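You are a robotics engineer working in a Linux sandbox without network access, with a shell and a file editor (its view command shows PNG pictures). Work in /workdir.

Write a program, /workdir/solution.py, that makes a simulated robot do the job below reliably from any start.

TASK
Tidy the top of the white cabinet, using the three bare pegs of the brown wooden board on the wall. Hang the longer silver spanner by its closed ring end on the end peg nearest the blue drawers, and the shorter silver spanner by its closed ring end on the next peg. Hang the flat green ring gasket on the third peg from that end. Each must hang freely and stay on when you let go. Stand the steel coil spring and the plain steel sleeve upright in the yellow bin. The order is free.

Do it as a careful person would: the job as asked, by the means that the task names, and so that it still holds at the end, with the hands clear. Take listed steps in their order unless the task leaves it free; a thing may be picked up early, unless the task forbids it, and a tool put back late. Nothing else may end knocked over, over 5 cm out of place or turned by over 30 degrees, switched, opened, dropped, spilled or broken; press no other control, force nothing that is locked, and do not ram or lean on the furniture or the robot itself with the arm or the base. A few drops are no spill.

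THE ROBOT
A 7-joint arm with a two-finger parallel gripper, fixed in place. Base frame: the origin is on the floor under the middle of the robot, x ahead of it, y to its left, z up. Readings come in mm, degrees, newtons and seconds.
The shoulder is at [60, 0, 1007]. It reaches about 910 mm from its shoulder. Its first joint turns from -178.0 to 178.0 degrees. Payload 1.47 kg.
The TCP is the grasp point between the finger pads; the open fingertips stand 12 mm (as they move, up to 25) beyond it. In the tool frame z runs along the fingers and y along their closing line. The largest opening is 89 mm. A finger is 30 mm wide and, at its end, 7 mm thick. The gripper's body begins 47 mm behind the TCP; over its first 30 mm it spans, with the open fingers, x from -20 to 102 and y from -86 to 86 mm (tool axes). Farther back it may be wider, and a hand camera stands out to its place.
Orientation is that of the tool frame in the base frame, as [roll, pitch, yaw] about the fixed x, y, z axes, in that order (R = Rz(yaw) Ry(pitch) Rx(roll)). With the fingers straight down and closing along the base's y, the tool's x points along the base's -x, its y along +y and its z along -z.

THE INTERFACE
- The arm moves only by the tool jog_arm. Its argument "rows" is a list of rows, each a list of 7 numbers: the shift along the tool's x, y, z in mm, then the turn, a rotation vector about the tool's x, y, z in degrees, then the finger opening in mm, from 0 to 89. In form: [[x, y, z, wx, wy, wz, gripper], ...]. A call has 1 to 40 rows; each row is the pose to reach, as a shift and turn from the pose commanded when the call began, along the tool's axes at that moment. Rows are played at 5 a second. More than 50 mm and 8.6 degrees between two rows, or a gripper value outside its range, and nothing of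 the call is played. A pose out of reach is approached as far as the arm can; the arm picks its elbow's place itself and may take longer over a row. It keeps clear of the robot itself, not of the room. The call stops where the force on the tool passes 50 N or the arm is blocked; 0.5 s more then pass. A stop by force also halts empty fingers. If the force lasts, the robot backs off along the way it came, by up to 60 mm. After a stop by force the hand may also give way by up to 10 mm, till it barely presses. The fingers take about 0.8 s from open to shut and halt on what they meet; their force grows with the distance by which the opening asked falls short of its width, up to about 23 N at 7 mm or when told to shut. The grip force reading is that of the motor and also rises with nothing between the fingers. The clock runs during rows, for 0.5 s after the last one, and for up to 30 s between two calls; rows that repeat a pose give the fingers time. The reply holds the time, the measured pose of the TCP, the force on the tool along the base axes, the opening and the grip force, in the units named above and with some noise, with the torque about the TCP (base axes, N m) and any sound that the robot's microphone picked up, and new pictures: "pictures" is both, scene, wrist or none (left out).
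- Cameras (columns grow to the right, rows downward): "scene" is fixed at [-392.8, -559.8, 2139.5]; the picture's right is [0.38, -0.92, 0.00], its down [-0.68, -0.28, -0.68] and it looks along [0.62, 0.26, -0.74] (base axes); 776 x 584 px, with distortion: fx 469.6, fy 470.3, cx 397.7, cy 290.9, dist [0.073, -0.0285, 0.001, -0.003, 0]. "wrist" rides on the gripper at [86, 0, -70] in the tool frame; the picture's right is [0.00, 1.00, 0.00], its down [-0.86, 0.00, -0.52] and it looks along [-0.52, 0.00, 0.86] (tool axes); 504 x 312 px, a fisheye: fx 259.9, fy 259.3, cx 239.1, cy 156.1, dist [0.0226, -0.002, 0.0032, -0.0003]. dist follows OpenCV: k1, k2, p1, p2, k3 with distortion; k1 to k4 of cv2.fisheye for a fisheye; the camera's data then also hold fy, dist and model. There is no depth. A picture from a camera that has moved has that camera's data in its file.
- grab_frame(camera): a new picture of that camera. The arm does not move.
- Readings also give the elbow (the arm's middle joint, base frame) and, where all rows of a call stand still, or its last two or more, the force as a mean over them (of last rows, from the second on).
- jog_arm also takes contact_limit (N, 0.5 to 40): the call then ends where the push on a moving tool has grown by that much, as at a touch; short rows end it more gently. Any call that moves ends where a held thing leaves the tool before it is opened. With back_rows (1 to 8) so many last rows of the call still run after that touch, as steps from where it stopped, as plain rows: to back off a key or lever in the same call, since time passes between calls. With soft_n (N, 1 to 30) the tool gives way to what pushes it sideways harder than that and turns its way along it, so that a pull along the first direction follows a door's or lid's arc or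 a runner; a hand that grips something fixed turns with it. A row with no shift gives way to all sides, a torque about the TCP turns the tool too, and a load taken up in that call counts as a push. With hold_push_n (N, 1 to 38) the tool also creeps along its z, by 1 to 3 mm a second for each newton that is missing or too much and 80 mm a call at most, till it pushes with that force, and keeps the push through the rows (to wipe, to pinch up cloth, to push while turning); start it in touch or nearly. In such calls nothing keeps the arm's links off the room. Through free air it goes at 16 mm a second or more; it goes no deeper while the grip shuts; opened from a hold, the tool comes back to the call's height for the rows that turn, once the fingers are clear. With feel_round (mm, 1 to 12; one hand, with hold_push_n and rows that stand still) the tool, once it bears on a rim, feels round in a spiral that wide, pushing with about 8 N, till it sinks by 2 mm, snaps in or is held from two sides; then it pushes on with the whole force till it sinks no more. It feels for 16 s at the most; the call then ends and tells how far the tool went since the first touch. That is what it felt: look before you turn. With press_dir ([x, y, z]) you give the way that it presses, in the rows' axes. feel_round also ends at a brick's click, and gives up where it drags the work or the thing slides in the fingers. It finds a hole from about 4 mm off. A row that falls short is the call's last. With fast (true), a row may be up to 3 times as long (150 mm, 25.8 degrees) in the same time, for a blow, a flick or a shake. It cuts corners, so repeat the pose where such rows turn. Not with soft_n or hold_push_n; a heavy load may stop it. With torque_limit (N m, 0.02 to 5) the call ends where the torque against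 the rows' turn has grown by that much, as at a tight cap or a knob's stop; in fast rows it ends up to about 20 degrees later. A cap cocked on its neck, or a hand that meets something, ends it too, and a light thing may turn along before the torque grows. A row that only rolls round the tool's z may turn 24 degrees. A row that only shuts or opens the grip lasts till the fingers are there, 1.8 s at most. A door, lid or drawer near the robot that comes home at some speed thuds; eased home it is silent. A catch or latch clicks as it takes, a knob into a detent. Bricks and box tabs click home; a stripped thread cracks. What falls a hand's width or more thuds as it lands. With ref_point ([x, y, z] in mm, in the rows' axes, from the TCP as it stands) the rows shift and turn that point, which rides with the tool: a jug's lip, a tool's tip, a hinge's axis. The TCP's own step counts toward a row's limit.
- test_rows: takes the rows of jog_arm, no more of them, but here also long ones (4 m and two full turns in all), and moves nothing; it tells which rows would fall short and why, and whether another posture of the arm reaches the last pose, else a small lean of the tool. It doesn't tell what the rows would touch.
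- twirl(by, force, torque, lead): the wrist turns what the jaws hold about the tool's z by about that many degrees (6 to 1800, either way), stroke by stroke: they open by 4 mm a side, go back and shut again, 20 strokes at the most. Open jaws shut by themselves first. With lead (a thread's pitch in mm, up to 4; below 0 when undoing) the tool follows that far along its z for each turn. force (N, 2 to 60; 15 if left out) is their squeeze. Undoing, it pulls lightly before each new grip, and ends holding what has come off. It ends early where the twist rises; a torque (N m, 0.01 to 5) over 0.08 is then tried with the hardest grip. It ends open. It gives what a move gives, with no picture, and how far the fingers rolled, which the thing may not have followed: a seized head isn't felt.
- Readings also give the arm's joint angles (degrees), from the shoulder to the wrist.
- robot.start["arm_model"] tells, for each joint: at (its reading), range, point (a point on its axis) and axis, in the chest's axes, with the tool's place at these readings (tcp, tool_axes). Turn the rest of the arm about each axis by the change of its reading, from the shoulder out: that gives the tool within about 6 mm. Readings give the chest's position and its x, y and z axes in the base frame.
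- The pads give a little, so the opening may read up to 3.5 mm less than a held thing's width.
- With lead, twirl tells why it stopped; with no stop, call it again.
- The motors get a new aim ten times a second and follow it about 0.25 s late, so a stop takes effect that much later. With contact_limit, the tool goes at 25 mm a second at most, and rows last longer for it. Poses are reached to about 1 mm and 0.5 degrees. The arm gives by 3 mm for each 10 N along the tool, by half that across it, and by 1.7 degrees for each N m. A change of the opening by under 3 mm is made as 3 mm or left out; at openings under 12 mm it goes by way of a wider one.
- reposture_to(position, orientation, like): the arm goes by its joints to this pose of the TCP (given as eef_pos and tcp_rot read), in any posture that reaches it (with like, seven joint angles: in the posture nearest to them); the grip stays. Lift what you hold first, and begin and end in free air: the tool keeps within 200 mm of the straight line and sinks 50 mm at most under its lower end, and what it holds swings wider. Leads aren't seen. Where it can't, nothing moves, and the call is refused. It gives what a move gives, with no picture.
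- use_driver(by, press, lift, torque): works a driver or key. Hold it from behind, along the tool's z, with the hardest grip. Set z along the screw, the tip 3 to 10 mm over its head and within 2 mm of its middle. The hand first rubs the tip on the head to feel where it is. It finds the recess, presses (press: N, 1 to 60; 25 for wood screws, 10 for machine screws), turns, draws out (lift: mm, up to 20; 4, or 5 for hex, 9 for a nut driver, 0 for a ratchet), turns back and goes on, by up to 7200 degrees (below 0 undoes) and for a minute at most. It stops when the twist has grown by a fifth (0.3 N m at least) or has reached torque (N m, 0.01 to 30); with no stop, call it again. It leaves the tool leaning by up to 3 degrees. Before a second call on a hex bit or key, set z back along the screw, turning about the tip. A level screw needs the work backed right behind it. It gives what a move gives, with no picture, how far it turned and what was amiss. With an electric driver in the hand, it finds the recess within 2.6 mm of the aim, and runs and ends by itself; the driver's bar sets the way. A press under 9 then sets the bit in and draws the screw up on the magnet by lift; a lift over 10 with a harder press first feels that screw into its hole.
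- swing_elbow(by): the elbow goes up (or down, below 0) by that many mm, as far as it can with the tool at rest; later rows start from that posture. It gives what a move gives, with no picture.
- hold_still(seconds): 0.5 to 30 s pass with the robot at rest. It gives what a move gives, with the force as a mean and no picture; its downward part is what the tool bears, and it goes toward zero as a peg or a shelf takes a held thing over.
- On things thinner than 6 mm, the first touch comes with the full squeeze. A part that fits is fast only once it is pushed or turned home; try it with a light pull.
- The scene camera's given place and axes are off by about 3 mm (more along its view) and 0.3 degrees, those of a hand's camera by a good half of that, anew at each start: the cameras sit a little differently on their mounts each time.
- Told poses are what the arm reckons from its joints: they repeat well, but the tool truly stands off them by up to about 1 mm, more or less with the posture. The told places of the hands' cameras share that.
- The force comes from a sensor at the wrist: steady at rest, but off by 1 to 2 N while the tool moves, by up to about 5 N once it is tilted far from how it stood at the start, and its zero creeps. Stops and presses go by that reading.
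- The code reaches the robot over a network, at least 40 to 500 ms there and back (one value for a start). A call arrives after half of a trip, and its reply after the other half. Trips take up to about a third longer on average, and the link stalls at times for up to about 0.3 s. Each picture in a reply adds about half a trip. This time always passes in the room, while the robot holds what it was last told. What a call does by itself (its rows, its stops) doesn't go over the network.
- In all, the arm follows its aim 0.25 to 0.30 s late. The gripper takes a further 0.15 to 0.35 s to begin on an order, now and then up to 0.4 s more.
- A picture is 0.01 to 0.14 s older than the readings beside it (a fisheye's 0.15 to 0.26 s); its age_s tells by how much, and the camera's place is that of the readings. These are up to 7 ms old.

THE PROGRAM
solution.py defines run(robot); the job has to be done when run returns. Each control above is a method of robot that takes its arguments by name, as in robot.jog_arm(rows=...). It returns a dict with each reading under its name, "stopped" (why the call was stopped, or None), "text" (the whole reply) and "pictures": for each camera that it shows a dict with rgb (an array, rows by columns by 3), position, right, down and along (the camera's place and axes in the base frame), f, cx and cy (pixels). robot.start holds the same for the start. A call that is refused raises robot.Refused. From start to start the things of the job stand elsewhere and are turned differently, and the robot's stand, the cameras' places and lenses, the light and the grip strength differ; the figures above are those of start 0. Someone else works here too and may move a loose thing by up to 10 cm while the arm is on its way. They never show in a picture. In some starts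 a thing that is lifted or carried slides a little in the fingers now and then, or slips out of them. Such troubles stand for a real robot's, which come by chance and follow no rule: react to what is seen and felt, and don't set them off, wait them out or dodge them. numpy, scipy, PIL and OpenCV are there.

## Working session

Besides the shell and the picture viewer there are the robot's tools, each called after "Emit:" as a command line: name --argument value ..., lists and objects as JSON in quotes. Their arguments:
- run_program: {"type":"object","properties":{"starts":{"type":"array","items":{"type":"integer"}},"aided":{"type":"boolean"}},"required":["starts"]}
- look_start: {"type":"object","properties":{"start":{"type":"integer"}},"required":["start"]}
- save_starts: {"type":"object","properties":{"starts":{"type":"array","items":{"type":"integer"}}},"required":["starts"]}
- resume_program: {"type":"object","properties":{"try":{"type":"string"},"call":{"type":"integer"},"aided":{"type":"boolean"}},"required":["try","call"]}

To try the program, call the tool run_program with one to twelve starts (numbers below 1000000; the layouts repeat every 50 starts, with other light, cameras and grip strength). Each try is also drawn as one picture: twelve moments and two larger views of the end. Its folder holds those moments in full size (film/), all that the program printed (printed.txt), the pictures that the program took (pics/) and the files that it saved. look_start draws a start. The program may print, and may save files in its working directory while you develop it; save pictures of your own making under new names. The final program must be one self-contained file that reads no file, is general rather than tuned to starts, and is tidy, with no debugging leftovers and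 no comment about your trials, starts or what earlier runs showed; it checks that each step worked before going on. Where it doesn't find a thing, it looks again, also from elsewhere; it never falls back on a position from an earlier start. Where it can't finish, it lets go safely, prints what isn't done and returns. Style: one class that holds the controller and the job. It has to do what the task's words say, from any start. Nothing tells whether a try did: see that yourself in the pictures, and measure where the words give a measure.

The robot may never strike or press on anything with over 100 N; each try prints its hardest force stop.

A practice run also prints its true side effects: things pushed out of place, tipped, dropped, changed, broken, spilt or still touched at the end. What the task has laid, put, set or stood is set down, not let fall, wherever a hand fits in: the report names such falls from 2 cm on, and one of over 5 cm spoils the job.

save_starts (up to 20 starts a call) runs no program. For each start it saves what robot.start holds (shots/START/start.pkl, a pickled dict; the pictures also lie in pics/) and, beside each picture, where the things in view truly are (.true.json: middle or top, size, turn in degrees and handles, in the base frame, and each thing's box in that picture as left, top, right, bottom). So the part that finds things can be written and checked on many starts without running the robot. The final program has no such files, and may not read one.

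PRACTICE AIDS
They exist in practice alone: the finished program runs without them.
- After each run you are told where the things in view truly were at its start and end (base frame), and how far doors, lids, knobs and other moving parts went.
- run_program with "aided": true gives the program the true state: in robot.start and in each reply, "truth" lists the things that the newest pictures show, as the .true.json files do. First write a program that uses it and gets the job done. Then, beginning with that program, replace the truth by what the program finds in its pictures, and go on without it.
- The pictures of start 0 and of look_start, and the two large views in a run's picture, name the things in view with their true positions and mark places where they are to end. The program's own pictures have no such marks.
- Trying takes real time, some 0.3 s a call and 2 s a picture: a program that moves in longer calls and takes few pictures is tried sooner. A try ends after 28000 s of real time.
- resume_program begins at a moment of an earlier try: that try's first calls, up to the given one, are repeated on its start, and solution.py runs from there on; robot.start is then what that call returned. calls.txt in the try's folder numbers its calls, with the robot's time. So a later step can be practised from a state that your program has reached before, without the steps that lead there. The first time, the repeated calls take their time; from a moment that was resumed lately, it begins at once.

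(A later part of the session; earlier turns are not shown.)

```bash
cd /workdir && awk '/^14[0-9] /{p=1} /^266 /{p=0} p' runs/041_start86/calls.log | grep -vE "look \[|survey.*(rep|locate survey>search (bin|sleeve|spring))|see_fingers" | sed -E 's/>in_halves>sweep//g; s/real.*//; s/q \[[^]]*\]//' | cut -c1-175
```

```text
   locate take>go_in>see_around>see_again gasket 1 0.56 [ -73.5 -851.4  900. ] 0 err [0.3 0.5 0. ]
142 take>go_in>jog jog 5 t 244.4 at [ -73.4 -810.9  933.5]  F [-0.2, -0.5, -0.2] w 43.7   
   locate take>go_in>see_around>see_again gasket 1 0.57 [ -73.5 -851.9  900. ] 0 err [ 0.3 -0.1  0. ]
145 take>jog jog 1 t 246.9 at [ -73.1 -810.6  931.4]  F [-0.1, -0.8, -0.4] w 43.7   
146 take>jog jog 6 t 248.9 at [ -73.3 -811.   923.4]  F [-0.2, -0.1, 0.8] w 43.7 stopped in row 6: the force on the tool changed by as much as was asked; the commanded pose no
147 take>grip jog 8 t 252.5 at [ -72.5 -812.6  925. ]  F [-1.1, -1.7, 7.0] w 25.9   
148 take>back_out>jog jog 11 t 255.4 at [ -67.1 -809.5 1018.2]  F [0.1, -0.4, -0.5] w 25.9   
   fit take>see_load 0.58 [-0.2 -0.6  2.7 -0.4]
151 hang>travel>get_to>sweep>jog jog 5 t 259.0 at [ -60.7 -773.2 1080.1]  F [0.2, -0.5, -1.0] w 25.9   
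152 hang>travel>get_to>sweep rep 0 t 260.1 at [ -59.7 -774.  1080.1]  F [0.5, -0.3, -0.4] w 25.9   
153 hang>travel>get_to>sweep rep 0 t 261.3 at [ -59.6 -758.1 1111.7]  F [0.1, -1.0, -0.6] w 25.9   
154 hang>travel>get_to>sweep rep 0 t 262.4 at [ -62.  -744.2 1138.8]  F [-0.3, -0.3, -0.5] w 25.9   
155 hang>travel>get_to>sweep>jog jog 5 t 264.2 at [ -69.4 -725.5 1189.9]  F [-0.6, -0.5, -0.6] w 19.6 stopped in row 5: the held thing left the tool; the commanded pose is now
SAY Setback: the ring gasket left the fingers.
156 open_hand>grip jog 4 t 266.1 at [ -69.4 -725.7 1189.8]  F [-0.4, -0.5, -0.6] w 0.0   
157 open_hand>grip jog 4 t 268.6 at [ -69.4 -725.7 1189.8]  F [-0.5, -0.4, -0.6] w 88.8   
   locate survey>search bin 5 0.63 [   68.  -1155.6   900. ] 79 err [0.5 1.7 0. ] -0.3
   locate survey>search gasket 5 0.65 [ 122.5 -658.   900. ] 0 err [0.7 0.5 0. ]
   locate survey>search sleeve 5 0.48 [ 271.8 -878.5  900. ] 0 tilt 0/0 err [1.  0.1 0. ]
   locate survey>search spring 5 0.45 [ 255.2 -763.   900. ] 0 tilt 0/0 err [2.  0.3 0. ]
PLAN ring gasket tilt 0  cost 0 merit 36 
173 take>travel>get_to>sweep rep 0 t 291.7 at [  21.2 -657.6 1023.4]  F [0.5, -0.4, -0.4] w 88.8   
174 take>grip jog 4 t 294.0 at [  21.6 -657.8 1023.4]  F [-0.2, -0.4, 0.0] w 44.0   
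   locate take>see_around>see_again gasket 1 0.63 [ 121.2 -657.4  900. ] 0 err [-0.7  1.1  0. ]
   locate take>see_around spring 1 0.34 [ 250.4 -760.8  900. ] 0 tilt 0/0 err [-2.8  2.5  0. ]
177 take>go_in>jog jog 6 t 298.6 at [  20.4 -657.6  973.2]  F [-0.1, -0.3, -0.3] w 44.0   
   locate take>go_in>see_around>see_again gasket 1 0.63 [ 121.  -657.6  900. ] 0 err [-0.8  0.9  0. ]
   locate take>go_in>see_around spring 1 0.31 [ 253.5 -763.3  900. ] 0 tilt 0/0 err [ 0.3 -0.   0. ]
180 take>go_in>jog jog 8 t 303.3 at [  55.9 -657.6  933.5]  F [-0.6, -0.7, -0.4] w 44.0   
   locate take>go_in>see_around>see_again gasket 1 0.55 [ 121.  -657.4  900. ] 0 err [-0.8  1.1  0. ]
   locate take>go_in>see_around sleeve 1 0.03 [ 320.3 -768.7  900. ] 0 tilt 0/0 err [ 49.6 109.9   0. ]
   locate take>go_in>see_around spring 1 0.32 [ 253.5 -763.   900. ] 0 tilt 0/0 err [0.3 0.3 0. ]
183 take>jog jog 1 t 305.9 at [  79.9 -657.   931.3]  F [-0.3, -0.2, 0.0] w 44.0   
184 take>jog jog 6 t 307.9 at [  80.4 -657.6  923.2]  F [-0.2, 0.3, 0.5] w 44.0 stopped in row 6: the force on the tool changed by as much as was asked; the commanded pose now
185 take>grip jog 8 t 311.4 at [  80.9 -658.1  924.7]  F [-0.2, -0.4, 6.2] w 24.8   
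186 take>back_out>jog jog 18 t 315.8 at [  21.8 -704.7 1020.8]  F [-0.1, -0.5, -0.9] w 24.8   
   fit take>see_load 0.55 [ 0.4  0.8  2.9 -0.5]
189 hang>travel>get_to>sweep rep 0 t 320.1 at [  36.3 -741.1 1021.8]  F [-0.6, -0.3, -0.3] w 24.8   
190 hang>travel>get_to>sweep rep 0 t 321.2 at [  45.5 -773.8 1030.1]  F [0.0, -0.6, -0.5] w 24.8   
191 hang>travel>get_to>sweep rep 0 t 322.4 at [  48.8 -800.3 1044.7]  F [-0.3, -0.5, -1.3] w 24.8   
192 hang>travel>get_to>sweep rep 0 t 323.6 at [  48.8 -819.5 1062.6]  F [-0.1, -0.3, -0.3] w 24.8   
193 hang>travel>get_to>sweep rep 0 t 325.0 at [  34.4 -835.2 1090.9]  F [0.5, -0.3, -0.1] w 24.8   
194 hang>travel>get_to>sweep rep 0 t 326.6 at [   4.  -824.6 1091.5]  F [0.3, -0.2, -0.3] w 24.8   
195 hang>travel>get_to>sweep rep 0 t 328.0 at [  16.7 -805.5 1118.2]  F [0.4, -1.0, -0.5] w 24.4   
196 hang>travel>get_to>sweep rep 0 t 329.1 at [  27.1 -790.3 1125.6]  F [0.2, -0.5, -0.9] w 24.8   
197 hang>travel>get_to>sweep rep 0 t 330.5 at [  33.7 -779.4 1123.6]  F [0.1, 0.3, 0.0] w 20.4 the held thing left the tool; the commanded pose is now the measured one  
SAY Setback: the ring gasket left the fingers.
198 open_hand>grip jog 4 t 333.0 at [  33.2 -780.8 1124.2]  F [0.5, -0.1, -0.4] w 0.0   
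199 open_hand>grip jog 4 t 335.5 at [  33.2 -780.8 1124.2]  F [0.5, -0.1, -0.4] w 88.8   
   locate survey>search bin 5 0.60 [   67.7 -1154.8   900. ] 79 err [0.1 2.4 0. ] -0.1
   locate survey>search gasket 5 0.65 [ 156.2 -803.8  900. ] 0 err [0.6 0.4 0. ]
   locate survey>search sleeve 5 0.46 [ 273.  -878.8  900. ] 0 tilt 0/0 err [ 2.2 -0.3  0. ]
   locate survey>search spring 5 0.46 [ 255.  -763.2  900. ] 0 tilt 0/0 err [ 1.8 -0.   0. ]
PLAN ring gasket tilt 24  cost 7 merit 26 park
216 take>travel>get_to>sweep rep 0 t 362.2 at [  23.4 -859.8 1026.9]  F [0.2, -0.6, 0.1] w 88.8   
217 take>travel>get_to>sweep rep 0 t 363.4 at [ 110.9 -763.1 1027.9]  F [-0.4, -0.3, 0.2] w 88.8   
218 take>grip jog 4 t 366.5 at [ 112.2 -762.9 1028.1]  F [0.2, -0.7, 0.1] w 44.0   
   locate take>see_around>see_again gasket 1 0.62 [ 155.9 -803.6  900. ] 0 err [0.3 0.6 0. ]
   locate take>see_around sleeve 1 0.33 [ 275.2 -882.2  900. ] 0 tilt 0/0 err [ 4.4 -3.7  0. ]
   locate take>see_around spring 1 0.43 [ 253.9 -762.8  900. ] 0 tilt 0/0 err [0.7 0.4 0. ]
221 take>go_in>jog jog 9 t 371.5 at [ 135.7 -762.3  976.5]  F [-0.1, -0.8, -0.4] w 44.0   
   locate take>go_in>see_around>see_again gasket 1 0.58 [ 155.7 -803.6  900. ] 0 err [0.1 0.6 0. ]
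   locate take>go_in>see_around sleeve 1 0.40 [ 271.8 -878.   900. ] 0 tilt 0/0 err [1.  0.5 0. ]
   locate take>go_in>see_around spring 1 0.36 [ 252.  -763.2  900. ] 0 tilt 0/0 err [-1.2 -0.   0. ]
224 take>go_in>jog jog 7 t 376.2 at [ 160.1 -762.5  937.4]  F [-0.1, -0.6, 0.0] w 44.0   
   locate take>go_in>see_around>see_again gasket 1 0.53 [ 155.7 -803.4  900. ] 0 err [0.1 0.7 0. ]
   locate take>go_in>see_around sleeve 1 0.30 [ 273.5 -883.6  900. ] 0 tilt 0/0 err [ 2.7 -5.1  0. ]
   locate take>go_in>see_around spring 1 0.28 [ 256.2 -765.3  900. ] 0 tilt 0/0 err [ 3.  -2.1  0. ]
227 take>jog jog 1 t 378.7 at [ 159.9 -762.7  935.4]  F [-0.1, -0.6, 0.2] w 44.0   
228 take>jog jog 6 t 380.8 at [ 159.6 -762.4  927.3]  F [-0.2, -0.2, 0.6] w 44.0 stopped in row 6: the force on the tool changed by as much as was asked; the commanded pose no
229 take>grip jog 8 t 383.8 at [ 160.9 -761.7  928.5]  F [0.6, -0.3, 6.1] w 21.1   
230 take>grip jog 4 t 386.3 at [ 160.8 -761.7  928.6]  F [0.1, -0.8, -0.1] w 44.0   
SAY Setback: the fingers shut to 21 mm at the ring gasket.
231 back_out>jog jog 16 t 390.2 at [ 111.3 -762.2 1022.8]  F [-0.1, -0.7, 0.3] w 44.0   
232 open_hand>grip jog 4 t 392.3 at [ 111.3 -762.2 1022.4]  F [-0.2, -0.6, 0.2] w 88.4   
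   locate survey>search bin 5 0.59 [   67.6 -1155.3   900. ] 79 err [-0.2  1.8  0. ] -0.4
   locate survey>search gasket 5 0.65 [ 155.2 -804.5  900. ] 0 err [0.2 0.2 0. ]
   locate survey>search sleeve 5 0.48 [ 271.5 -879.   900. ] 0 tilt 0/0 err [ 0.6 -0.6  0. ]
   locate survey>search spring 5 0.46 [ 254.2 -763.8  900. ] 0 tilt 0/0 err [ 0.9 -0.6  0. ]
PLAN ring gasket tilt 24  cost 8 merit 26 park
249 take>travel>get_to>sweep rep 0 t 417.2 at [ -65.6 -878.8 1070.9]  F [0.2, -0.2, 0.1] w 88.4   
250 take>travel>get_to>sweep rep 0 t 418.7 at [ 111.1 -762.5 1027.8]  F [-0.2, -0.4, 0.1] w 88.4   
251 take>grip jog 4 t 421.2 at [ 111.5 -763.  1027.2]  F [-0.2, -0.1, 0.1] w 43.7   
   locate take>see_around>see_again gasket 1 0.61 [ 155.4 -804.3  900. ] 0 err [0.4 0.4 0. ]
   locate take>see_around sleeve 1 0.33 [ 271.3 -877.4  900. ] 0 tilt 0/0 err [0.4 1.  0. ]
   locate take>see_around spring 1 0.41 [ 254.1 -763.   900. ] 0 tilt 0/0 err [0.7 0.2 0. ]
254 take>go_in>jog jog 9 t 426.3 at [ 135.4 -763.7  977.9]  F [-0.1, -0.6, 0.3] w 43.7   
   locate take>go_in>see_around>see_again gasket 1 0.58 [ 155.2 -804.3  900. ] 0 err [0.2 0.4 0. ]
   locate take>go_in>see_around sleeve 1 0.38 [ 271.2 -877.4  900. ] 0 tilt 0/0 err [0.3 1.  0. ]
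   locate take>go_in>see_around spring 1 0.36 [ 253.3 -762.5  900. ] 0 tilt 0/0 err [-0.   0.6  0. ]
257 take>go_in>jog jog 7 t 430.9 at [ 159.8 -763.2  937.3]  F [-0.3, -0.7, -0.2] w 43.7   
   locate take>go_in>see_around>see_again gasket 1 0.54 [ 155.2 -804.1  900. ] 0 err [0.2 0.6 0. ]
   locate take>go_in>see_around sleeve 1 0.33 [ 271.  -878.5  900. ] 0 tilt 0/0 err [ 0.1 -0.1  0. ]
   locate take>go_in>see_around spring 1 0.29 [ 255.2 -763.1  900. ] 0 tilt 0/0 err [ 1.8 -0.   0. ]
260 take>jog jog 1 t 433.6 at [ 159.8 -763.2  935.3]  F [-0.3, -0.5, -0.1] w 43.7   
261 take>jog jog 6 t 435.6 at [ 159.2 -763.2  927.3]  F [0.0, 0.0, 0.7] w 43.7 stopped in row 6: the force on the tool changed by as much as was asked; the commanded pose now 
262 take>grip jog 8 t 439.2 at [ 160.1 -764.   928.7]  F [0.2, -2.2, 5.1] w 20.7   
263 take>grip jog 4 t 441.8 at [ 160.1 -763.7  928.4]  F [-0.4, -0.2, -0.1] w 43.7   
SAY Setback: the fingers shut to 21 mm at the ring gasket.
264 back_out>jog jog 16 t 445.7 at [ 111.3 -763.3 1021.9]  F [-0.1, -0.6, 0.2] w 43.7   
265 open_hand>grip jog 4 t 448.0 at [ 111.3 -762.9 1021.3]  F [-0.3, -0.5, -0.3] w 88.4   
```

```bash
cd /workdir; wc -l src/*.py; cat src/a_head.py; cat src/e_plan.py
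```

```text
  209 src/a_head.py
  178 src/b_vision.py
  389 src/c_motion.py
  421 src/d_see.py
  294 src/e_plan.py
  247 src/f_job.py
 1738 total
"""Tidies the white cabinet: spanners and gasket onto the pegs, spring and sleeve into the bin.

Everything is reckoned in the room frame, in mm and degrees. Its origin is on the floor under the
root of the end peg; x runs along the board towards the blue drawers, y into the board, z up.
The cameras find that frame and the loose things. Each path is checked against a model of the arm,
the hand, the load and the room before the arm is sent along it.
"""
from functools import cache
from itertools import product
from types import SimpleNamespace as Record

import cv2
import numpy as np
from scipy.ndimage import map_coordinates
from scipy.optimize import least_squares
from scipy.spatial.transform import Rotation

X, Y, UP = np.eye(3)
AS_IT_IS = np.zeros((1, 3)), np.eye(3)[None]

# The fixed furniture, as (lowest corner, highest corner).
TOP = 900.0
BOARD = ((-716, 1, 1199), (66, 14, 1459))
DRAWERS = ((138, -1418, 1200), (372, -458, 1800))
HANDLES = ((100, -1395, 1241), (140, -480, 1740))
CABINET = ((-186, -1284, 0), (363, -585, TOP))
CABINET_FRONT = ((-255, -1284, 0), (-186, -585, 875))
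WALLS = (((-2000, 20, 0), (600, 300, 2500)), ((372, -2500, 0), (700, 300, 2500)))

# A peg is a level rod that ends in a lip, which is bent up by 45 degrees.
PEG_PITCH, PEG_HEIGHT, PEG_RADIUS, PEG_SHANK, PEG_LIP = 130.0, 1400.0, 4.0, 69.5, 22.0
LIP_WAY = (Y - UP) / np.sqrt(2)
PEG_TIPS = np.array([(-peg * PEG_PITCH, -PEG_SHANK, PEG_HEIGHT) for peg in range(3)]) - PEG_LIP * LIP_WAY

# Where the gasket's middle passes, from the peg's bend: level over the lip, then down to keep the fingers off it.
GASKET_COURSE = ((0, -58, 8), (0, -48, 8), (0, -37, 8), (0, 0, 4), (0, 12, -8), (0, 30, -14))

# The bin's outer half sizes, its heights and its wall. Its own x runs towards its low front.
BIN = Record(length=100.0, width=70.0, height=70.0, front=42.0, wall=4.0, lip=8.0)

# Capsules round the arm's links when all joints read zero: link, two ends from the shoulder, radius.
LINKS = ((2, (0, 75, 0), (0, 70, 110), 52), (2, (0, 70, 110), (0, 0, 170), 48),
         (3, (0, 0, 170), (52, 25, 293), 50), (3, (52, 25, 293), (52, -55, 293), 50),
         (4, (52, -62, 293), (-25, -58, 365), 46), (4, (-25, -58, 365), (-25, 0, 375), 47),
         (4, (-25, 0, 375), (-25, 0, 490), 45), (5, (-25, 0, 490), (-25, -45, 570), 42),
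         (5, (-25, -45, 570), (-25, -45, 635), 40), (6, (-25, -35, 635), (-25, 25, 635), 43),
         (6, (-25, 10, 635), (-101, 0, 635), 43), (6, (-101, 0, 635), (-101, 0, 725), 40),
         (6, (-25, 10, 640), (-90, 0, 700), 40))

# The hand's camera and its line of sight, in the tool frame.
CAMERA_AT, CAMERA_WAY = np.array([86.0, 0, -70]), np.array([-0.516, 0, 0.856])

# Where the hand's camera is aimed to see all of the top: x, y, its distance, and the tool's tilt.
STATIONS = ((-20, -720, 380, 35), (170, -720, 370, 62), (170, -930, 370, 62), (120, -1120, 380, 62),
            (-20, -980, 380, 40))

# The space over the top in which the hand is turned level before it takes a load out over the floor.
TURNING_ROOM = ((-90, -1000, 1050), (70, -680, 1250))

# The farthest that the wrist gets from the shoulder.
REACH = 720.0

# Holds on a standing tube: how far under its top, which point of the pads lies there, and the cost.
UPRIGHT_HOLDS = ((18, (0, 0, 8), 0), (9, (0, 0, 12), 3), (6, (-6, 0, 13), 7))

# Holds on a lying tube: the tool's tilt from the tube's axis, and its roll. At a roll of 90 it takes the two ends.
LYING_HOLDS = (*product((56, 65, 75, 90, 105, 120, 135, 145, 155), [0]), (90, 90), (90, -90),
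               *product((22, 29, 36, 45, 60, 75, 90, 105, 120, 130), [180]))

# How many random holds are weighed as well, for a tube that lies with little room round it.
TIGHT_HOLDS = 400

# Merits are counted in mm of clearance.
LEAST_GAP, GOOD_GAP, EASY, PARKING_COST = 3.0, 14.0, 28.0, 8.0

# The jaws are asked for so much less than a thing's width. That is their full force, yet they don't snap shut
# on a thing that slips, which would flick it away.
SQUEEZE = 7.5

# How far a thing that has slipped but is still caught in the fingers may dangle beyond them.
DANGLE = 90.0

MOST_SETBACKS, MOST_MISSES, MOST_VAIN_SURVEYS = 30, 7, 3


class Setback(Exception):
    """A step did not work; the text says what was seen or felt."""


def unit(vector):
    return np.asarray(vector, float) / np.linalg.norm(vector, axis=-1, keepdims=True)


def heading(degrees):
    """Level unit vectors at these angles from x."""
    angle = np.radians(degrees)
    return np.stack([np.cos(angle), np.sin(angle), 0 * angle], -1)


def bearing(vector):
    return np.degrees(np.arctan2(vector[1], vector[0]))


def turn(axis, degrees):
    return Rotation.from_rotvec(unit(axis) * np.radians(degrees)).as_matrix()


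def aim(z, x):
    """The frame with this z whose x lies nearest to the given one."""
    z = unit(z)
    x = unit(x - np.dot(x, z) * z)
    return np.column_stack([x, np.cross(z, x), z])


def leaning(azimuth, tilt):
    """The tool frame that leans from straight down towards the azimuth, camera uppermost."""
    return turn(UP, azimuth) @ turn(-Y, tilt) * (1, -1, -1)


def axes_of(thing):
    """A thing's own axes. A tube's z runs from its foot to its top; where it lies, its x points down."""
    return turn(UP, thing.yaw) @ turn(Y, thing.tilt)


def lies(tilt):
    """Whether a tube with this tilt lies on its side; at 180 it stands on its head."""
    return 0 < tilt < 180


def facing_board(pitch):
    """The frame whose z points at the board and down by the pitch, with x uppermost."""
    return leaning(90, 90 - pitch)


def in_steps(poses, step, angle):
    """The poses after the first, with so many put between that no step is longer than given."""
    steps = []
    for (start, first), (end, last) in zip(poses, poses[1:]):
        twist = Rotation.from_matrix(first.T @ last).as_rotvec()
        count = int(np.ceil(max(np.linalg.norm(end - start) / step,
                                np.degrees(np.linalg.norm(twist)) / angle, 1e-6)))
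        steps += [(start + (end - start) * part, first @ Rotation.from_rotvec(twist * part).as_matrix())
                  for part in np.arange(1, count + 1) / count]
    return steps


def capsule(start, end, radius):
    """A row of balls (x, y, z, radius) from start to end."""
    count = int(np.linalg.norm(np.subtract(end, start)) / radius * 1.2) + 2
    return np.column_stack([np.linspace(start, end, count), np.full(count, radius)])


def prism(middle, half, yaw=0.0, rounding=0.0):
    """An upright block, grown sideways by the rounding."""
    return [*middle, *half, np.radians(yaw), rounding]


def block(corners, grown=0.0):
    low, high = np.array(corners, float)
    return prism((low + high) / 2, (high - low) / 2 + grown)


def gaps(points, prisms):
    """The signed distance from each point to the nearest of the prisms; 120 if it is more."""
    prisms = np.array(prisms, np.float32)
    low, high = points.reshape(-1, 3).min(0), points.reshape(-1, 3).max(0)
    sine, extent = np.abs(np.sin(prisms[:, 6:7])), prisms[:, 3:6] + prisms[:, 7:]
    extent = extent + sine * prisms[:, [4, 3, 5]] + 120
    near = ((prisms[:, :3] + extent > low) & (prisms[:, :3] - extent < high)).all(1)
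    x, y, z, half_x, half_y, half_z, yaw, rounding = prisms[near].T
    points = points.astype(np.float32)[..., None, :]
    dx, dy = points[..., 0] - x, points[..., 1] - y
    along = np.abs(dx * np.cos(yaw) + dy * np.sin(yaw)) - half_x
    across = np.abs(dy * np.cos(yaw) - dx * np.sin(yaw)) - half_y

    def join(a, b):
        return np.sqrt(np.maximum(a, 0) ** 2 + np.maximum(b, 0) ** 2) + np.minimum(np.maximum(a, b), 0)

    return join(join(along, across) - rounding, np.abs(points[..., 2] - z) - half_z).min(-1, initial=120)


def inside_top(points):
    """How far points are inside the edges of the cabinet's top, as seen from above."""
    low, high = np.array(CABINET)[:, :2]
    return np.minimum(points[..., :2] - low, high - points[..., :2]).min(-1)


def fingertip(opening):
    """How far the fingertips stand beyond the TCP; they swing on links of 55 mm."""
    return np.sqrt(55.0 ** 2 - (opening / 2 - 9) ** 2) - 30


@cache
def hand_balls(opening):
    """Balls that fill the wrist, the gripper and its camera, in the tool frame."""
    tip, half = fingertip(opening), opening / 2
    finger = [capsule((-11.5, half + 3.5, tip - back), (11.5, half + 3.5, tip - back), 3.5) for back in (3, 8)]
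    finger += [capsule((x, half + 7, tip - 16), (x, half + 7, tip - 42), 7.5) for x in (-8.5, 0, 8.5)]
    for x in (-6, 6):
        knuckle = (x, half + 43 - 0.11 * opening, tip - 65 - 0.16 * opening)
        finger += [capsule((x, half + 9, tip - 44), knuckle, 9), capsule(knuckle, (x, 45, -88), 9)]
    finger = np.vstack(finger)
    body = [capsule((x, -43, -54), (x, 43, -54), 9) for x in (-11, 11)]
    body += [capsule((0, radius - 54, z), (0, 54 - radius, z), radius)
             for z, radius in ((-68, 23), (-88, 28), (-110, 33), (-135, 39), (-165, 41))]
    body.append(capsule((0, 0, -190), (0, 0, -247), 40))
    camera = [capsule((86, 0, -70), (90, 0, -76), 20), capsule((35, 0, -130), (80, 0, -85), 8)]
    return np.vstack([finger, finger * (1, -1, 1, 1), *body, *camera])


    # ---------------------------------------------------------------- choosing holds and places

    @staticmethod
    def thing_balls(thing):
        """Balls that fill a thing, in its own frame."""
        if thing.kind == "tube":
            ring = heading(np.arange(0, 360, 30))
            levels = [(thing.foot, 4)] + [(thing.outer, z) for z in np.linspace(14, thing.height - 4, 5)]
            return np.vstack([np.column_stack([(radius - 4) * ring + UP * z, np.full(12, 4.5)])
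                              for radius, z in levels])
        ring = np.column_stack([(thing.outer - 3) * heading(np.arange(0, 360, 15)) + UP * 3, np.full(24, 4)])
        if thing.kind == "gasket":
            return ring
        return np.vstack([ring, ring - (thing.span, 0, 0, 0), capsule((0, 0, 3), (-thing.span, 0, 3), 8)])

    def hold_of(self, thing, offset, frame, width, cost=0.0, final=True):
        """A hold is the tool's pose in a thing's frame. A final one also serves to put the thing away."""
        balls = placed(self.thing_balls(thing), -offset @ frame, frame.T)
        return Record(offset=offset, frame=frame, width=width, opening=round(width + 16), balls=balls, cost=cost,
                      final=final, lying=False, dangle=0.0, skew=(np.zeros(3), np.eye(3)))

    def lying_hold(self, thing, tilt, roll):
        """A hold on a lying tube. Unless the hand can stand the tube up by it, it can only lay it elsewhere."""
        frame, lying = leaning(0, tilt) @ turn(UP, roll), tilt > (45 if roll else 75)
        if abs(roll) == 90:
            spot, depth, width = thing.height / 2, fingertip(thing.height) - 4, thing.height
        elif tilt > 135:
            spot, depth, width = 12, 14, 2 * thing.foot
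        else:
            spot, depth, width = 26 if roll and tilt > 100 else thing.height - 20, 14, thing.width
        hold = self.hold_of(thing, UP * spot - frame[:, 2] * depth, frame, width,
                            abs(tilt - 65) / 10 + PARKING_COST * lying, not lying and not roll)
        hold.lying = lying
        return hold

    def tight_hold(self, thing):
        """A random hold for a lying tube that has little room: shallow, narrow and askew. Shutting turns the tube."""
        draw = self.random.uniform
        roll, skew = self.random.choice((0, 180, 90, -90), p=(0.35, 0.35, 0.15, 0.15)), draw(-30, 30) * draw(0.3, 1)
        if abs(roll) == 90:
            tilt, spot, width, axis, spread = 90, thing.height / 2, thing.height, heading(draw(0, 180)), 0.35
        else:
            spot = draw(12 + 3 * (thing.foot - thing.outer), thing.height - 12)
            tilt, width, axis, spread = draw(40, 140), thing.width, X, 0.8
        frame, turned = leaning(0, tilt) @ turn(UP, roll), turn(axis, skew)
        hold = self.hold_of(thing, UP * spot - frame[:, 2] * (fingertip(width) - 4), frame, width,
                            2 * PARKING_COST + abs(skew) / 5, False)
        hold.opening, hold.lying = min(round(width + spread * abs(skew) + 10), 89), True
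        hold.skew = spot * (UP - turned @ UP), turned
        return hold

    def holds(self, thing):
        """The ways to hold a thing."""
        found = []

        def add(spot, azimuth, tilt, on_pad, cost, final):
            frame = leaning(azimuth, tilt)
            found.append(self.hold_of(thing, spot - frame @ on_pad, frame, thing.width, cost, final))

        if thing.kind == "tube":
            for tilt, (below_top, on_pad, cost) in product((12, 22, 29, 35, 40, 45, 50, 56, 65), UPRIGHT_HOLDS):
                add(UP * (thing.height - below_top), 0, tilt, on_pad, cost + tilt / 8, True)
            found += [self.lying_hold(thing, *angles) for angles in LYING_HOLDS if thing.tilt]
            return found + [self.tight_hold(thing) for _ in range(TIGHT_HOLDS) if lies(thing.tilt)]
        tip = UP * fingertip(thing.width + 16)
        corner = tip - 15 * X
        if thing.kind == "gasket":
            for side, tilt in product((-1, 1), (0, 12, 24)):
                add(Y * side * (thing.inner + thing.outer - 3) / 2, 0, tilt, corner if tilt else tip,
                    0.3 * tilt, tilt == 0)
            return found
        add(-X * thing.hold, 0, 0, tip, 0, True)
        for off, azimuth, tilt in product((0, -20, 20), (0, 180), (0, 10, 20, 30, 40)):
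            add(-X * (thing.balance + off), azimuth, tilt, corner if tilt else tip, 0.3 * tilt + abs(off) / 5, False)
        return found

    def placings(self, thing, at, yaws, merit=0.0):
        """A thing's frames at a spot, with their merits. A round thing can be taken as turned in any way."""
        radial = bearing(at - self.base_at - self.base_axes @ self.pivots[0])
        if thing.kind == "tube":
            return [(at, turn(UP, radial + off), merit - abs(off) / 30) for off in yaws]
        return [(at, turn(UP, yaw), merit) for yaw in yaws]

    def resting(self, thing):
        """The placings of a thing where it is. A lying tube may be taken as rolled, and the spring from either end."""
        if not lies(thing.tilt):
            yaws = {"tube": (0, -10, 10, -20, 20, -30, 30, -40, 40, -55, 55), "gasket": range(0, 360, 30),
                    "spanner": [thing.yaw]}
            return [(at, axes @ turn(X, thing.tilt), merit)
                    for at, axes, merit in self.placings(thing, thing.at, yaws[thing.kind])]
        axes = axes_of(thing)
        ends = [(thing.at, axes, 0), (thing.at + axes[:, 2] * thing.height, axes * (1, -1, -1), -2 * PARKING_COST)]
        return [(at, frame @ turn(UP, roll), merit - abs(roll) / 15)
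                for at, frame, merit in ends[:1 + (thing is self.spring)] for roll in range(-70, 71, 10)]

    def bin_placings(self, thing):
        """Places in the bin, with the less merit the more they take from what is still to go in."""
        axes, other = turn(UP, self.bin.yaw), self.spring if thing is self.sleeve else self.sleeve
        spots = np.array([self.bin.at + axes @ (along, across, BIN.wall)
                          for along, across in product((-58, -30, 0, 30, 58), (-28, 0, 28))])
        placings = [self.placings(thing, at, (0, -15, 15, -30, 30, -45, 45)) for at in spots]
        if other.done:
            return sum(placings, [])
        hopes = np.zeros(len(spots))
        for hold in filter(lambda hold: hold.final, self.holds(other)):
            for option in self.options(other, hold, sum(placings, []), 2):
                spot = np.argmin(np.linalg.norm(spots - option.at, axis=1))
                hopes[spot] = max(hopes[spot], option.hope)
        found = []
        for at, turned in zip(spots, placings):
            left = hopes - 0.6 * np.maximum(85 - np.linalg.norm(spots - at, axis=1), 0)
            found += [(at, frame, merit + left.max() - hopes.max()) for at, frame, merit in turned]
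        return found

    def options(self, thing, hold, placings, slack):
        """The tool's poses for a hold at these placings, best first, with the merit that each may hope for."""
        prisms, hand = self.obstacles([thing.name, "top"]), hand_balls(hold.opening)
        parts, found = (hand, hold.balls - (0, 0, 0, slack)), []
        for at, axes, merit in placings:
            pose = at + axes @ hold.offset, axes @ hold.frame
            stretch = np.linalg.norm(self.wrist(pose)) - REACH
            if stretch < 0 and (thing.kind != "tube" or pose[0][2] + (hand @ (*pose[1][2], -1.5)).min()
                                > self.floor(at) + LEAST_GAP):
                found.append(Record(thing=thing, hold=hold, at=at, axes=axes, pose=pose, parts=parts, prisms=prisms,
                                    merit=merit - hold.cost, hope=GOOD_GAP - 3 - 0.25 * max(stretch + 25, 0),
                                    gap=GOOD_GAP))
        for balls in parts:
            for option, gap in zip(found, self.hand_gap([o.pose for o in found], balls, prisms) if found else ()):
                option.gap = min(gap, option.gap)
            found = [option for option in found if option.gap >= LEAST_GAP]
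        for option in found:
            option.hope += option.merit + 2 * option.gap
        return sorted(found, key=lambda option: -option.hope)

    def way_out(self, option):
        """The roomiest path up and back from an option's pose into the open, told from its far end, and its gap.

        Past a tube, the fingers move in the plane of their pads.
        """
        (at, frame), rise, back = option.pose, UP, -X
        if option.thing.kind == "tube":
            level = unit(np.cross(frame[:, 1], UP))
            rise, back = np.cross(level, frame[:, 1]), -level * np.copysign(1, level @ (frame[:, 2] + 0.2 * X))
        shifts = np.array([[rise * up / rise[2] + back * away for away in range(0, 241, 12)]
                           for up in range(10, 101, 10)])
        poses = [(at + shift, frame) for shift in shifts.reshape(-1, 3)]
        gap = np.min([self.hand_gap(poses, balls, option.prisms) for balls in option.parts], 0).reshape(len(shifts), -1)
        toll = np.where(gap < LEAST_GAP, np.inf, np.maximum(2 * GOOD_GAP - gap, 0) ** 3 / 100 + 1)
        toll += (shifts @ back) * (100 - shifts[..., 2]) / 20000
        cost, before = {(0, 0): toll[0, 0]}, {}
        for cell in list(np.ndindex(toll.shape))[1:]:
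            near = [(cell[0] - up, cell[1] - away) for up, away in ((1, 1), (1, 0), (0, 1))]
            before[cell] = min(near, key=lambda other: cost.get(other, np.inf))
            cost[cell] = cost.get(before[cell], np.inf) + toll[cell]
        cells = [min((cell for cell in cost if cell[0] == len(toll) - 1), key=lambda cell: cost[cell] + 5 * toll[cell])]
        if np.isinf(cost[cells[0]]):
            return None, 0
        while cells[-1] in before:
            cells.append(before[cells[-1]])
        points = np.array([at + shifts[cell] for cell in cells] + [at])
        corners = [True, *(np.abs(np.diff(points, 2, axis=0)).sum(1) > 1), True]
        return [(point, frame) for point in points[corners]], min(option.gap, *(gap[cell] for cell in cells))

    def best_way(self, options, tries=5):
        """The best of the options, with its path and the posture to start it from; None if none has both."""
        best = None
        for count, option in enumerate(options[:4 * tries]):
            if best and (option.hope - 1 < best.merit or count >= tries):
                break
            path, gap = self.way_out(option)
            if not path or best and option.hope - 1 - 2 * (option.gap - gap) < best.merit:
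                continue
            posture = self.best_posture(path, self.obstacles([option.thing.name]))
            if posture and (not best or option.merit + 2 * gap + posture.merit > best.merit):
                best = Record(**{**vars(option), "path": path, "joints": posture.joints,
                                 "merit": option.merit + 2 * gap + posture.merit})
        return best

    def slack_of(self, thing):
        """By how much a resting thing counts as thinner, so that what it lies close to doesn't bar taking it."""
        gap = self.hand_gap([(thing.at, axes_of(thing))], self.thing_balls(thing), self.obstacles([thing.name, "top"]))
        return max(11 if thing.tilt else 6, LEAST_GAP + 3 - gap[0])

    def ways_to_take(self, thing, hold):
        shift, turned = hold.skew
        placings = [(at + axes @ shift, axes @ turned, merit) for at, axes, merit in self.resting(thing)]
        return self.options(thing, hold, placings, self.slack_of(thing))

    def way_to_thread(self, thing, hold, starts=None):
        """The way that takes a held ring over its peg's lip, round the bend and along the shank.

        The tighter the ring is, the more it leans to the lip; the wide gasket goes straight over it.
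        The way begins with the fingers raised, so that a load which slides goes deeper into them.
        """
        ring, axes = (UP * thing.height / 2 - hold.offset) @ hold.frame, hold.frame.T @ leaning(0, 0)
        tip, prisms = self.tips[thing.peg], self.obstacles([("peg", thing.peg), thing.name])
        bend = tip + LIP_WAY * PEG_LIP
        course = np.array([tip - LIP_WAY * 24 - Y * 10, tip - LIP_WAY * 24, tip - LIP_WAY * 9,
                           bend + UP * 0.5, bend + Y * 12, bend + Y * 30])
        if thing.kind == "gasket":
            course = bend + GASKET_COURSE
        best = None
        for rank, pitch in enumerate(thing.pitches):
            angles = (min(pitch, -10), *[pitch] * 4, np.clip(pitch, -7, 3))
            frames = [facing_board(angle) @ axes.T for angle in angles]
            path = [(at - frame @ ring, frame) for at, frame in zip(course, frames)]
            posture = self.best_posture(path if starts is None else [self.pose] + path, prisms, starts)
            if posture and (not best or 2 * GOOD_GAP + posture.merit - 1.5 * rank > best.merit):
                best = Record(path=path, joints=posture.joints, merit=2 * GOOD_GAP + posture.merit - 1.5 * rank)
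            if best and best.merit > 3 * GOOD_GAP - 6:
                break
        return best

    def way_to_park(self, thing, hold, final_hold, source):
        """The way to set a thing down in the open, where it can be taken anew by the final hold.

        A tube that can't be stood up by this hold is laid so that it can be by the next.
        """
        placings, final_hold = [], self.lying_hold(thing, 65, 0) if hold.lying else final_hold
        for x, y in product(range(-140, 141, 40), range(-1120, -639, 40)):
            at = np.array([x, y, TOP])
            if thing.kind == "spanner":
                turned = self.placings(thing, at, [yaw for yaw in thing.yaw + np.arange(-90, 91, 30)
                                                   if inside_top(at - thing.span * heading(yaw)) > 10])
            elif hold.lying:
                turned = [(at + UP * thing.foot, axes @ turn(Y, thing.lying), merit)
                          for _, axes, merit in self.placings(thing, at, range(-150, 181, 30))]
            else:
                turned = self.placings(thing, at, (0, -30, 30, -60, 60, -90, 90))
            placings += [(at, axes, merit - np.linalg.norm(at - source) / 60) for at, axes, merit in turned]
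        again = {id(option.axes): option for option in self.options(thing, final_hold, placings, -15)
                 if option.gap == GOOD_GAP}
        options = [option for option in self.options(thing, hold, placings, -15) if id(option.axes) in again]
        ways = []
        for option in options[:40]:
            both = self.best_way([option]), self.best_way([again[id(option.axes)]])
            if all(both):
                ways.append((min(both[0].merit + hold.cost, both[1].merit + final_hold.cost), both[0]))
                if ways[-1][0] > EASY or len(ways) > 10:
                    break
        return max(ways, key=lambda entry: entry[0])[1] if ways else None

    def plan(self, thing):
        """How to take a thing: by a final hold if that is roomy enough, or else to park it first. None if it can't.

        The more often the hand has missed it, the more the choice of the hold varies.
        """
        holds = self.holds(thing)
        for hold in holds:
            hold.cost += self.random.uniform(0, 4 * thing.misses)
        placings = self.bin_placings(thing) if thing.kind == "tube" else None
        options = {}
        for number, hold in enumerate(holds):
            options["take", number] = self.ways_to_take(thing, hold)
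            options["finish", number] = placings and hold.final and self.options(thing, hold, placings, 2)

        def hope(step, number):
            if step == "finish" and not placings:
                return 3 * GOOD_GAP if holds[number].final else -np.inf
            return options[step, number][0].hope if options[step, number] else -np.inf

        @cache
        def merit(step, number):
            if step == "finish" and not placings:
                way = self.way_to_thread(thing, holds[number])
            else:
                way = self.best_way(options[step, number])
            return way.merit if way else -np.inf

        def best(*steps):
            most, chosen = -np.inf, None
            for hoped, number in sorted(((min(hope(step, n) for step in steps), n) for n in range(len(holds))),
                                        reverse=True):
                if hoped - 2 > most and all(merit(step, number) > most for step in steps):
                    most, chosen = min(merit(step, number) for step in steps), holds[number]
            return most, chosen

        direct, hold = best("take", "finish")
        if direct < EASY:
            (taking, first), (finishing, final) = best("take"), best("finish")
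            staged = min(taking, finishing) - PARKING_COST
            if staged > direct and self.way_to_park(thing, first, final, thing.at):
                return Record(thing=thing, hold=first, later=final, merit=staged)
        return Record(thing=thing, hold=hold, later=None, merit=direct) if hold else None

    def next_plan(self, things):
        """The plan for the first thing that is easy to do, or else the best one."""
        plans = []
        for thing in things:
            plans.append(self.plan(thing))
            if plans[-1] and plans[-1].merit > EASY - 6 * (thing.kind != "tube"):
                return plans[-1]
        return max(filter(None, plans), key=lambda plan: plan.merit, default=None)
```

```bash
cd /workdir; cat src/f_job.py
```

```text
    # ---------------------------------------------------------------- taking and setting down

    def renewed_path(self, way, at, axes):
        """The path of a way once its place has been seen anew, checked from where the arm stands."""
        for option in self.options(way.thing, way.hold, [(at, axes, 0)], self.slack_of(way.thing)):
            path = self.way_out(option)[0]
            if (path and self.hand_gap(in_steps([self.pose, path[0]], 10, 8), option.parts[0],
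                                       option.prisms).min() >= LEAST_GAP
                    and self.best_posture([self.pose] + path, self.obstacles([way.thing.name]), self.joints[None])):
                return path
        return [(point + at - way.at, frame) for point, frame in way.path]

    def go_in(self, path, heights, watch):
        """Follows a path down to each of some heights above its end, and calls watch there. The way back is noted."""
        steps = in_steps([self.pose] + path, 10, 8)
        self.way_back = [self.pose] + steps
        for height in heights:
            count = next(n for n, (at, _) in enumerate(steps, 1) if at[2] < path[-1][0][2] + height + 5)
            if self.jog(steps[:count], feel=8):
                self.stale = True
                raise Setback("the hand touched something on its way in")
            steps = steps[count - 1:]
            watch()

    def back_out(self):
        """Takes the noted way back into the open, from the part of it where the hand is."""
        if self.way_back:
            nearest = np.argmin([np.linalg.norm(at - self.pose[0]) for at, _ in self.way_back])
            self.jog(self.way_back[:max(nearest, 1)][::-1])
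            self.way_back = []

    def keep_inward(self):
        """Bends the way back, if there is room, so that a load from near an edge is lifted well over the top."""
        at, (low, high), prisms = self.pose[0], np.array(CABINET), self.obstacles(["top"])
        inward = np.clip(at, low + 120, high - (0, 120, 0)) - at
        for part in (1, 0.5) if inward[:2].any() else ():
            way = [(point + inward * (part, part, 0) * np.clip((point[2] - at[2] - 10) / 40, 0, 1), frame)
                   for point, frame in self.way_back[::-1]]
            steps = in_steps([self.pose] + way, 15, 8)
            gap = self.hand_gap(steps, self.carried_balls(), prisms)
            if gap.min() > min(GOOD_GAP, gap[0] - 1) and self.best_posture(way, prisms, self.joints[None]):
                self.way_back = steps[::-1]
                return

    def take(self, plan):
        """Picks a thing up by the planned hold and lifts it into the open."""
        thing, hold = plan.thing, plan.hold
        way = self.best_way(self.ways_to_take(thing, hold))
        shifted, turned = (way.at - thing.at) @ axes_of(thing), axes_of(thing).T @ way.axes

        def placing():
            return thing.at + axes_of(thing) @ shifted, axes_of(thing) @ turned

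        thing.misses += 1
        self.travel(way.joints)
        self.grip(hold.opening)
        self.see_around(thing)
        self.go_in(self.renewed_path(way, *placing()), (50, 10), lambda: self.see_around(thing))
        source, axes = placing()
        at, frame = source + axes @ hold.offset, axes @ hold.frame
        if thing.kind == "tube":
            if self.jog([(at, frame)], feel=6):
                raise Setback(f"the fingers touched something beside the {thing.name}")
        else:
            self.jog([(at + UP * 8, frame)])
            if not self.jog([(at - UP * 5, frame)], step=2.5, feel=4) or self.pose[0][2] > at[2] + 3.5:
                raise Setback(f"the fingertips did not meet the top beside the {thing.name}")
        width = self.grip(hold.width - SQUEEZE, press=6 * (thing.kind != "tube"))
        if abs(width - hold.width) > 5:
            self.grip(hold.opening)
            raise Setback(f"the fingers shut to {width:.0f} mm at the {thing.name}")
        self.load = Record(thing=thing, hold=hold, first_hold=hold, later=plan.later, width=width,
                           sources=[(source, axes, 0)], tries=0)
        thing.at, thing.takes, thing.misses = None, thing.takes + 1, 0
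        self.keep_inward()
        self.back_out()
        if thing.kind == "tube" and not thing.tilt:
            self.see_slide(self.look(at_load=True))
        elif thing.kind != "tube" and not plan.later:
            self.see_load(self.look(at_load=True))

    def open_hand(self):
        """Opens the hand. What has slipped may still hang on a finger, or round both; it is then the load again."""
        lost, self.lost = self.lost, None
        caught = bool(lost) and self.grip(0) > 1.2
        if not caught:
            self.grip(89)
        elif self.reading["gripper_width"] > 20:
            self.grip(self.reading["gripper_width"] - SQUEEZE + 2)
        width = self.reading["gripper_width"]
        if lost and width < 2 * self.gasket.inner:
            first = lost.first_hold
            hold = self.hold_of(lost.thing, first.offset * (1, 0, 1) + UP * DANGLE, first.frame, width)
            hold.balls[:, 3] += 20
            hold.opening, hold.dangle, self.stale = first.opening * caught, DANGLE, False
            self.load = Record(thing=lost.thing, hold=hold, first_hold=first, later=lost.later or first, width=width,
                               sources=[], tries=0)

    def set_down(self, way, height, watch):
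        """Lowers the load, from the height on gently, till the surface bears it; lets go and draws back."""
        thing, (at, frame) = way.thing, way.path[-1]
        self.travel(way.joints)
        watch()
        self.go_in(way.path, (height,), watch)
        if not self.jog([(at + UP * 10, frame), (at - UP * (30 + way.hold.dangle), frame)], step=2.5, feel=3):
            raise Setback(f"the {thing.name} met nothing where it was to stand")
        self.load = None
        thing.at, thing.left_at, thing.yaw = way.at, way.at, bearing(way.axes[:, 1]) - 90
        thing.tilt = thing.lying if way.axes[2, 2] < 0.5 else 0.0
        self.grip(way.hold.opening)
        self.back_out()

    def park(self):
        """Sets the load down in the open, or else where it was taken from."""
        thing, hold = self.load.thing, self.load.hold
        way = (self.way_to_park(thing, hold, self.load.later or self.load.first_hold, self.pose[0])
               or self.best_way(self.options(thing, hold, self.load.sources, 6)))
        if not way:
            raise Setback(f"no free spot was found for the {thing.name}")
        self.set_down(way, 45, lambda: None)
        self.see_again(thing, 25)

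    def stand_in_bin(self):
        def watch():
            view = self.look(at_load=True)
            self.see_slide(view)
            self.see_again(self.bin, 12, self.past_load(view))

        thing, hold = self.load.thing, self.load.hold
        way = self.bin.at is not None and self.best_way(self.options(thing, hold, self.bin_placings(thing), 2))
        if not way:
            raise Setback(f"no clear way leads into the bin with the {thing.name}")
        self.set_down(way, 20, watch)
        thing.done = True
        self.confirm([thing])

    # ---------------------------------------------------------------- hanging

    def aim_at_peg(self, with_tip):
        """The path that threads the load from here, by how its ring and the peg's tip are seen to lie."""
        thing, view = self.load.thing, self.look(at_load=True)
        if not self.see_load(view):
            raise Setback(f"the ring of the {thing.name} is not seen in the hand")
        if with_tip:
            self.see_tip(view, thing.peg)
        way = self.way_to_thread(thing, self.load.hold, self.joints[None])
        if not way:
            raise Setback(f"the arm can't thread the {thing.name} from where it stands")
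        return way.path[1:]

    def hang(self):
        """Threads the load's ring onto its peg, lowers it till the peg bears it, lets go and draws back."""
        thing = self.load.thing
        way = self.way_to_thread(thing, self.load.hold)
        if not way:
            raise Setback(f"the arm can't bring the {thing.name} to its peg")
        self.travel(way.joints)
        self.settle(self.aim_at_peg(False)[0])
        path = self.aim_at_peg(True)
        self.way_back = path[:1] + in_steps(path, 4, 8)
        self.settle(path[1])
        if self.jog(path[2:], step=4, feel=5):
            raise Setback(f"the {thing.name} caught on its peg")
        if not self.shift(-UP * (thing.inner + 7), step=2, feel=2):
            raise Setback(f"the peg did not bear the {thing.name}")
        hold, self.load, self.way_back = self.load.hold, None, []
        thing.at, thing.done = self.tips[thing.peg] + (0, 45, -11 - thing.inner), True
        self.grip(hold.opening)
        self.shift(-Y * 110, step=20)
        self.confirm([thing])

    # ---------------------------------------------------------------- the job

    def put_away(self):
        self.load.tries += 1
        if self.load.later or self.load.tries > 3:
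            self.park()
        elif self.load.thing.kind == "tube":
            self.stand_in_bin()
        else:
            self.hang()

    def take_next(self):
        """Takes up the next thing. One that has been taken up several times in vain has to wait for the others."""
        left = [thing for thing in self.things if not thing.done]
        ready = [thing for thing in left if thing.at is not None and thing.misses < MOST_MISSES
                 and (thing.kind != "tube" or self.bin.at is not None)]
        plan = (self.next_plan([thing for thing in ready if thing.takes < 3])
                or self.next_plan([thing for thing in ready if thing.takes >= 3]))
        self.vain_surveys = 0 if plan else self.vain_surveys + 1
        if not plan:
            raise Setback(f"the {left[0].name} " + ("is not found" if left[0].at is None else "can't be taken"))
        self.take(plan)

    def tidy(self):
        """Works till all is seen to be done, and tells whether it was. After a setback the top is surveyed anew."""
        setbacks = 0
        for _ in range(4 * MOST_SETBACKS):
            try:
                self.back_out()
                if self.stale and not self.load:
                    self.open_hand()
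                if self.stale:
                    self.survey()
                if self.load:
                    self.put_away()
                elif not all(thing.done for thing in self.things):
                    self.take_next()
                else:
                    self.confirm(self.things)
                    return True
            except (Setback, self.robot.Refused) as setback:
                print(f"Setback: {setback}.")
                self.stale = self.stale or not self.load
                setbacks += 1
                if setbacks == MOST_SETBACKS or self.vain_surveys == MOST_VAIN_SURVEYS:
                    break
        return False

    def let_go(self):
        """Brings the hand into the open and sets down what it holds."""
        for _ in range(3):
            try:
                self.back_out()
                if self.load:
                    self.park()
            except (Setback, self.robot.Refused) as setback:
                print(f"Setback: {setback}.")

    def run(self):
        try:
            self.find_room()
            finished = self.tidy()
        except (Setback, self.robot.Refused) as setback:
            print(f"Setback: {setback}.")
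            finished = False
        self.let_go()
        for thing in self.things:
            if not thing.done:
                place = "standing in the bin" if thing.kind == "tube" else "hanging on its peg"
                print(f"Not done: the {thing.name} is not {place}.")
        print("All is done." if finished else "The job could not be seen through.")


def run(robot):
    Tidier(robot).run()
```

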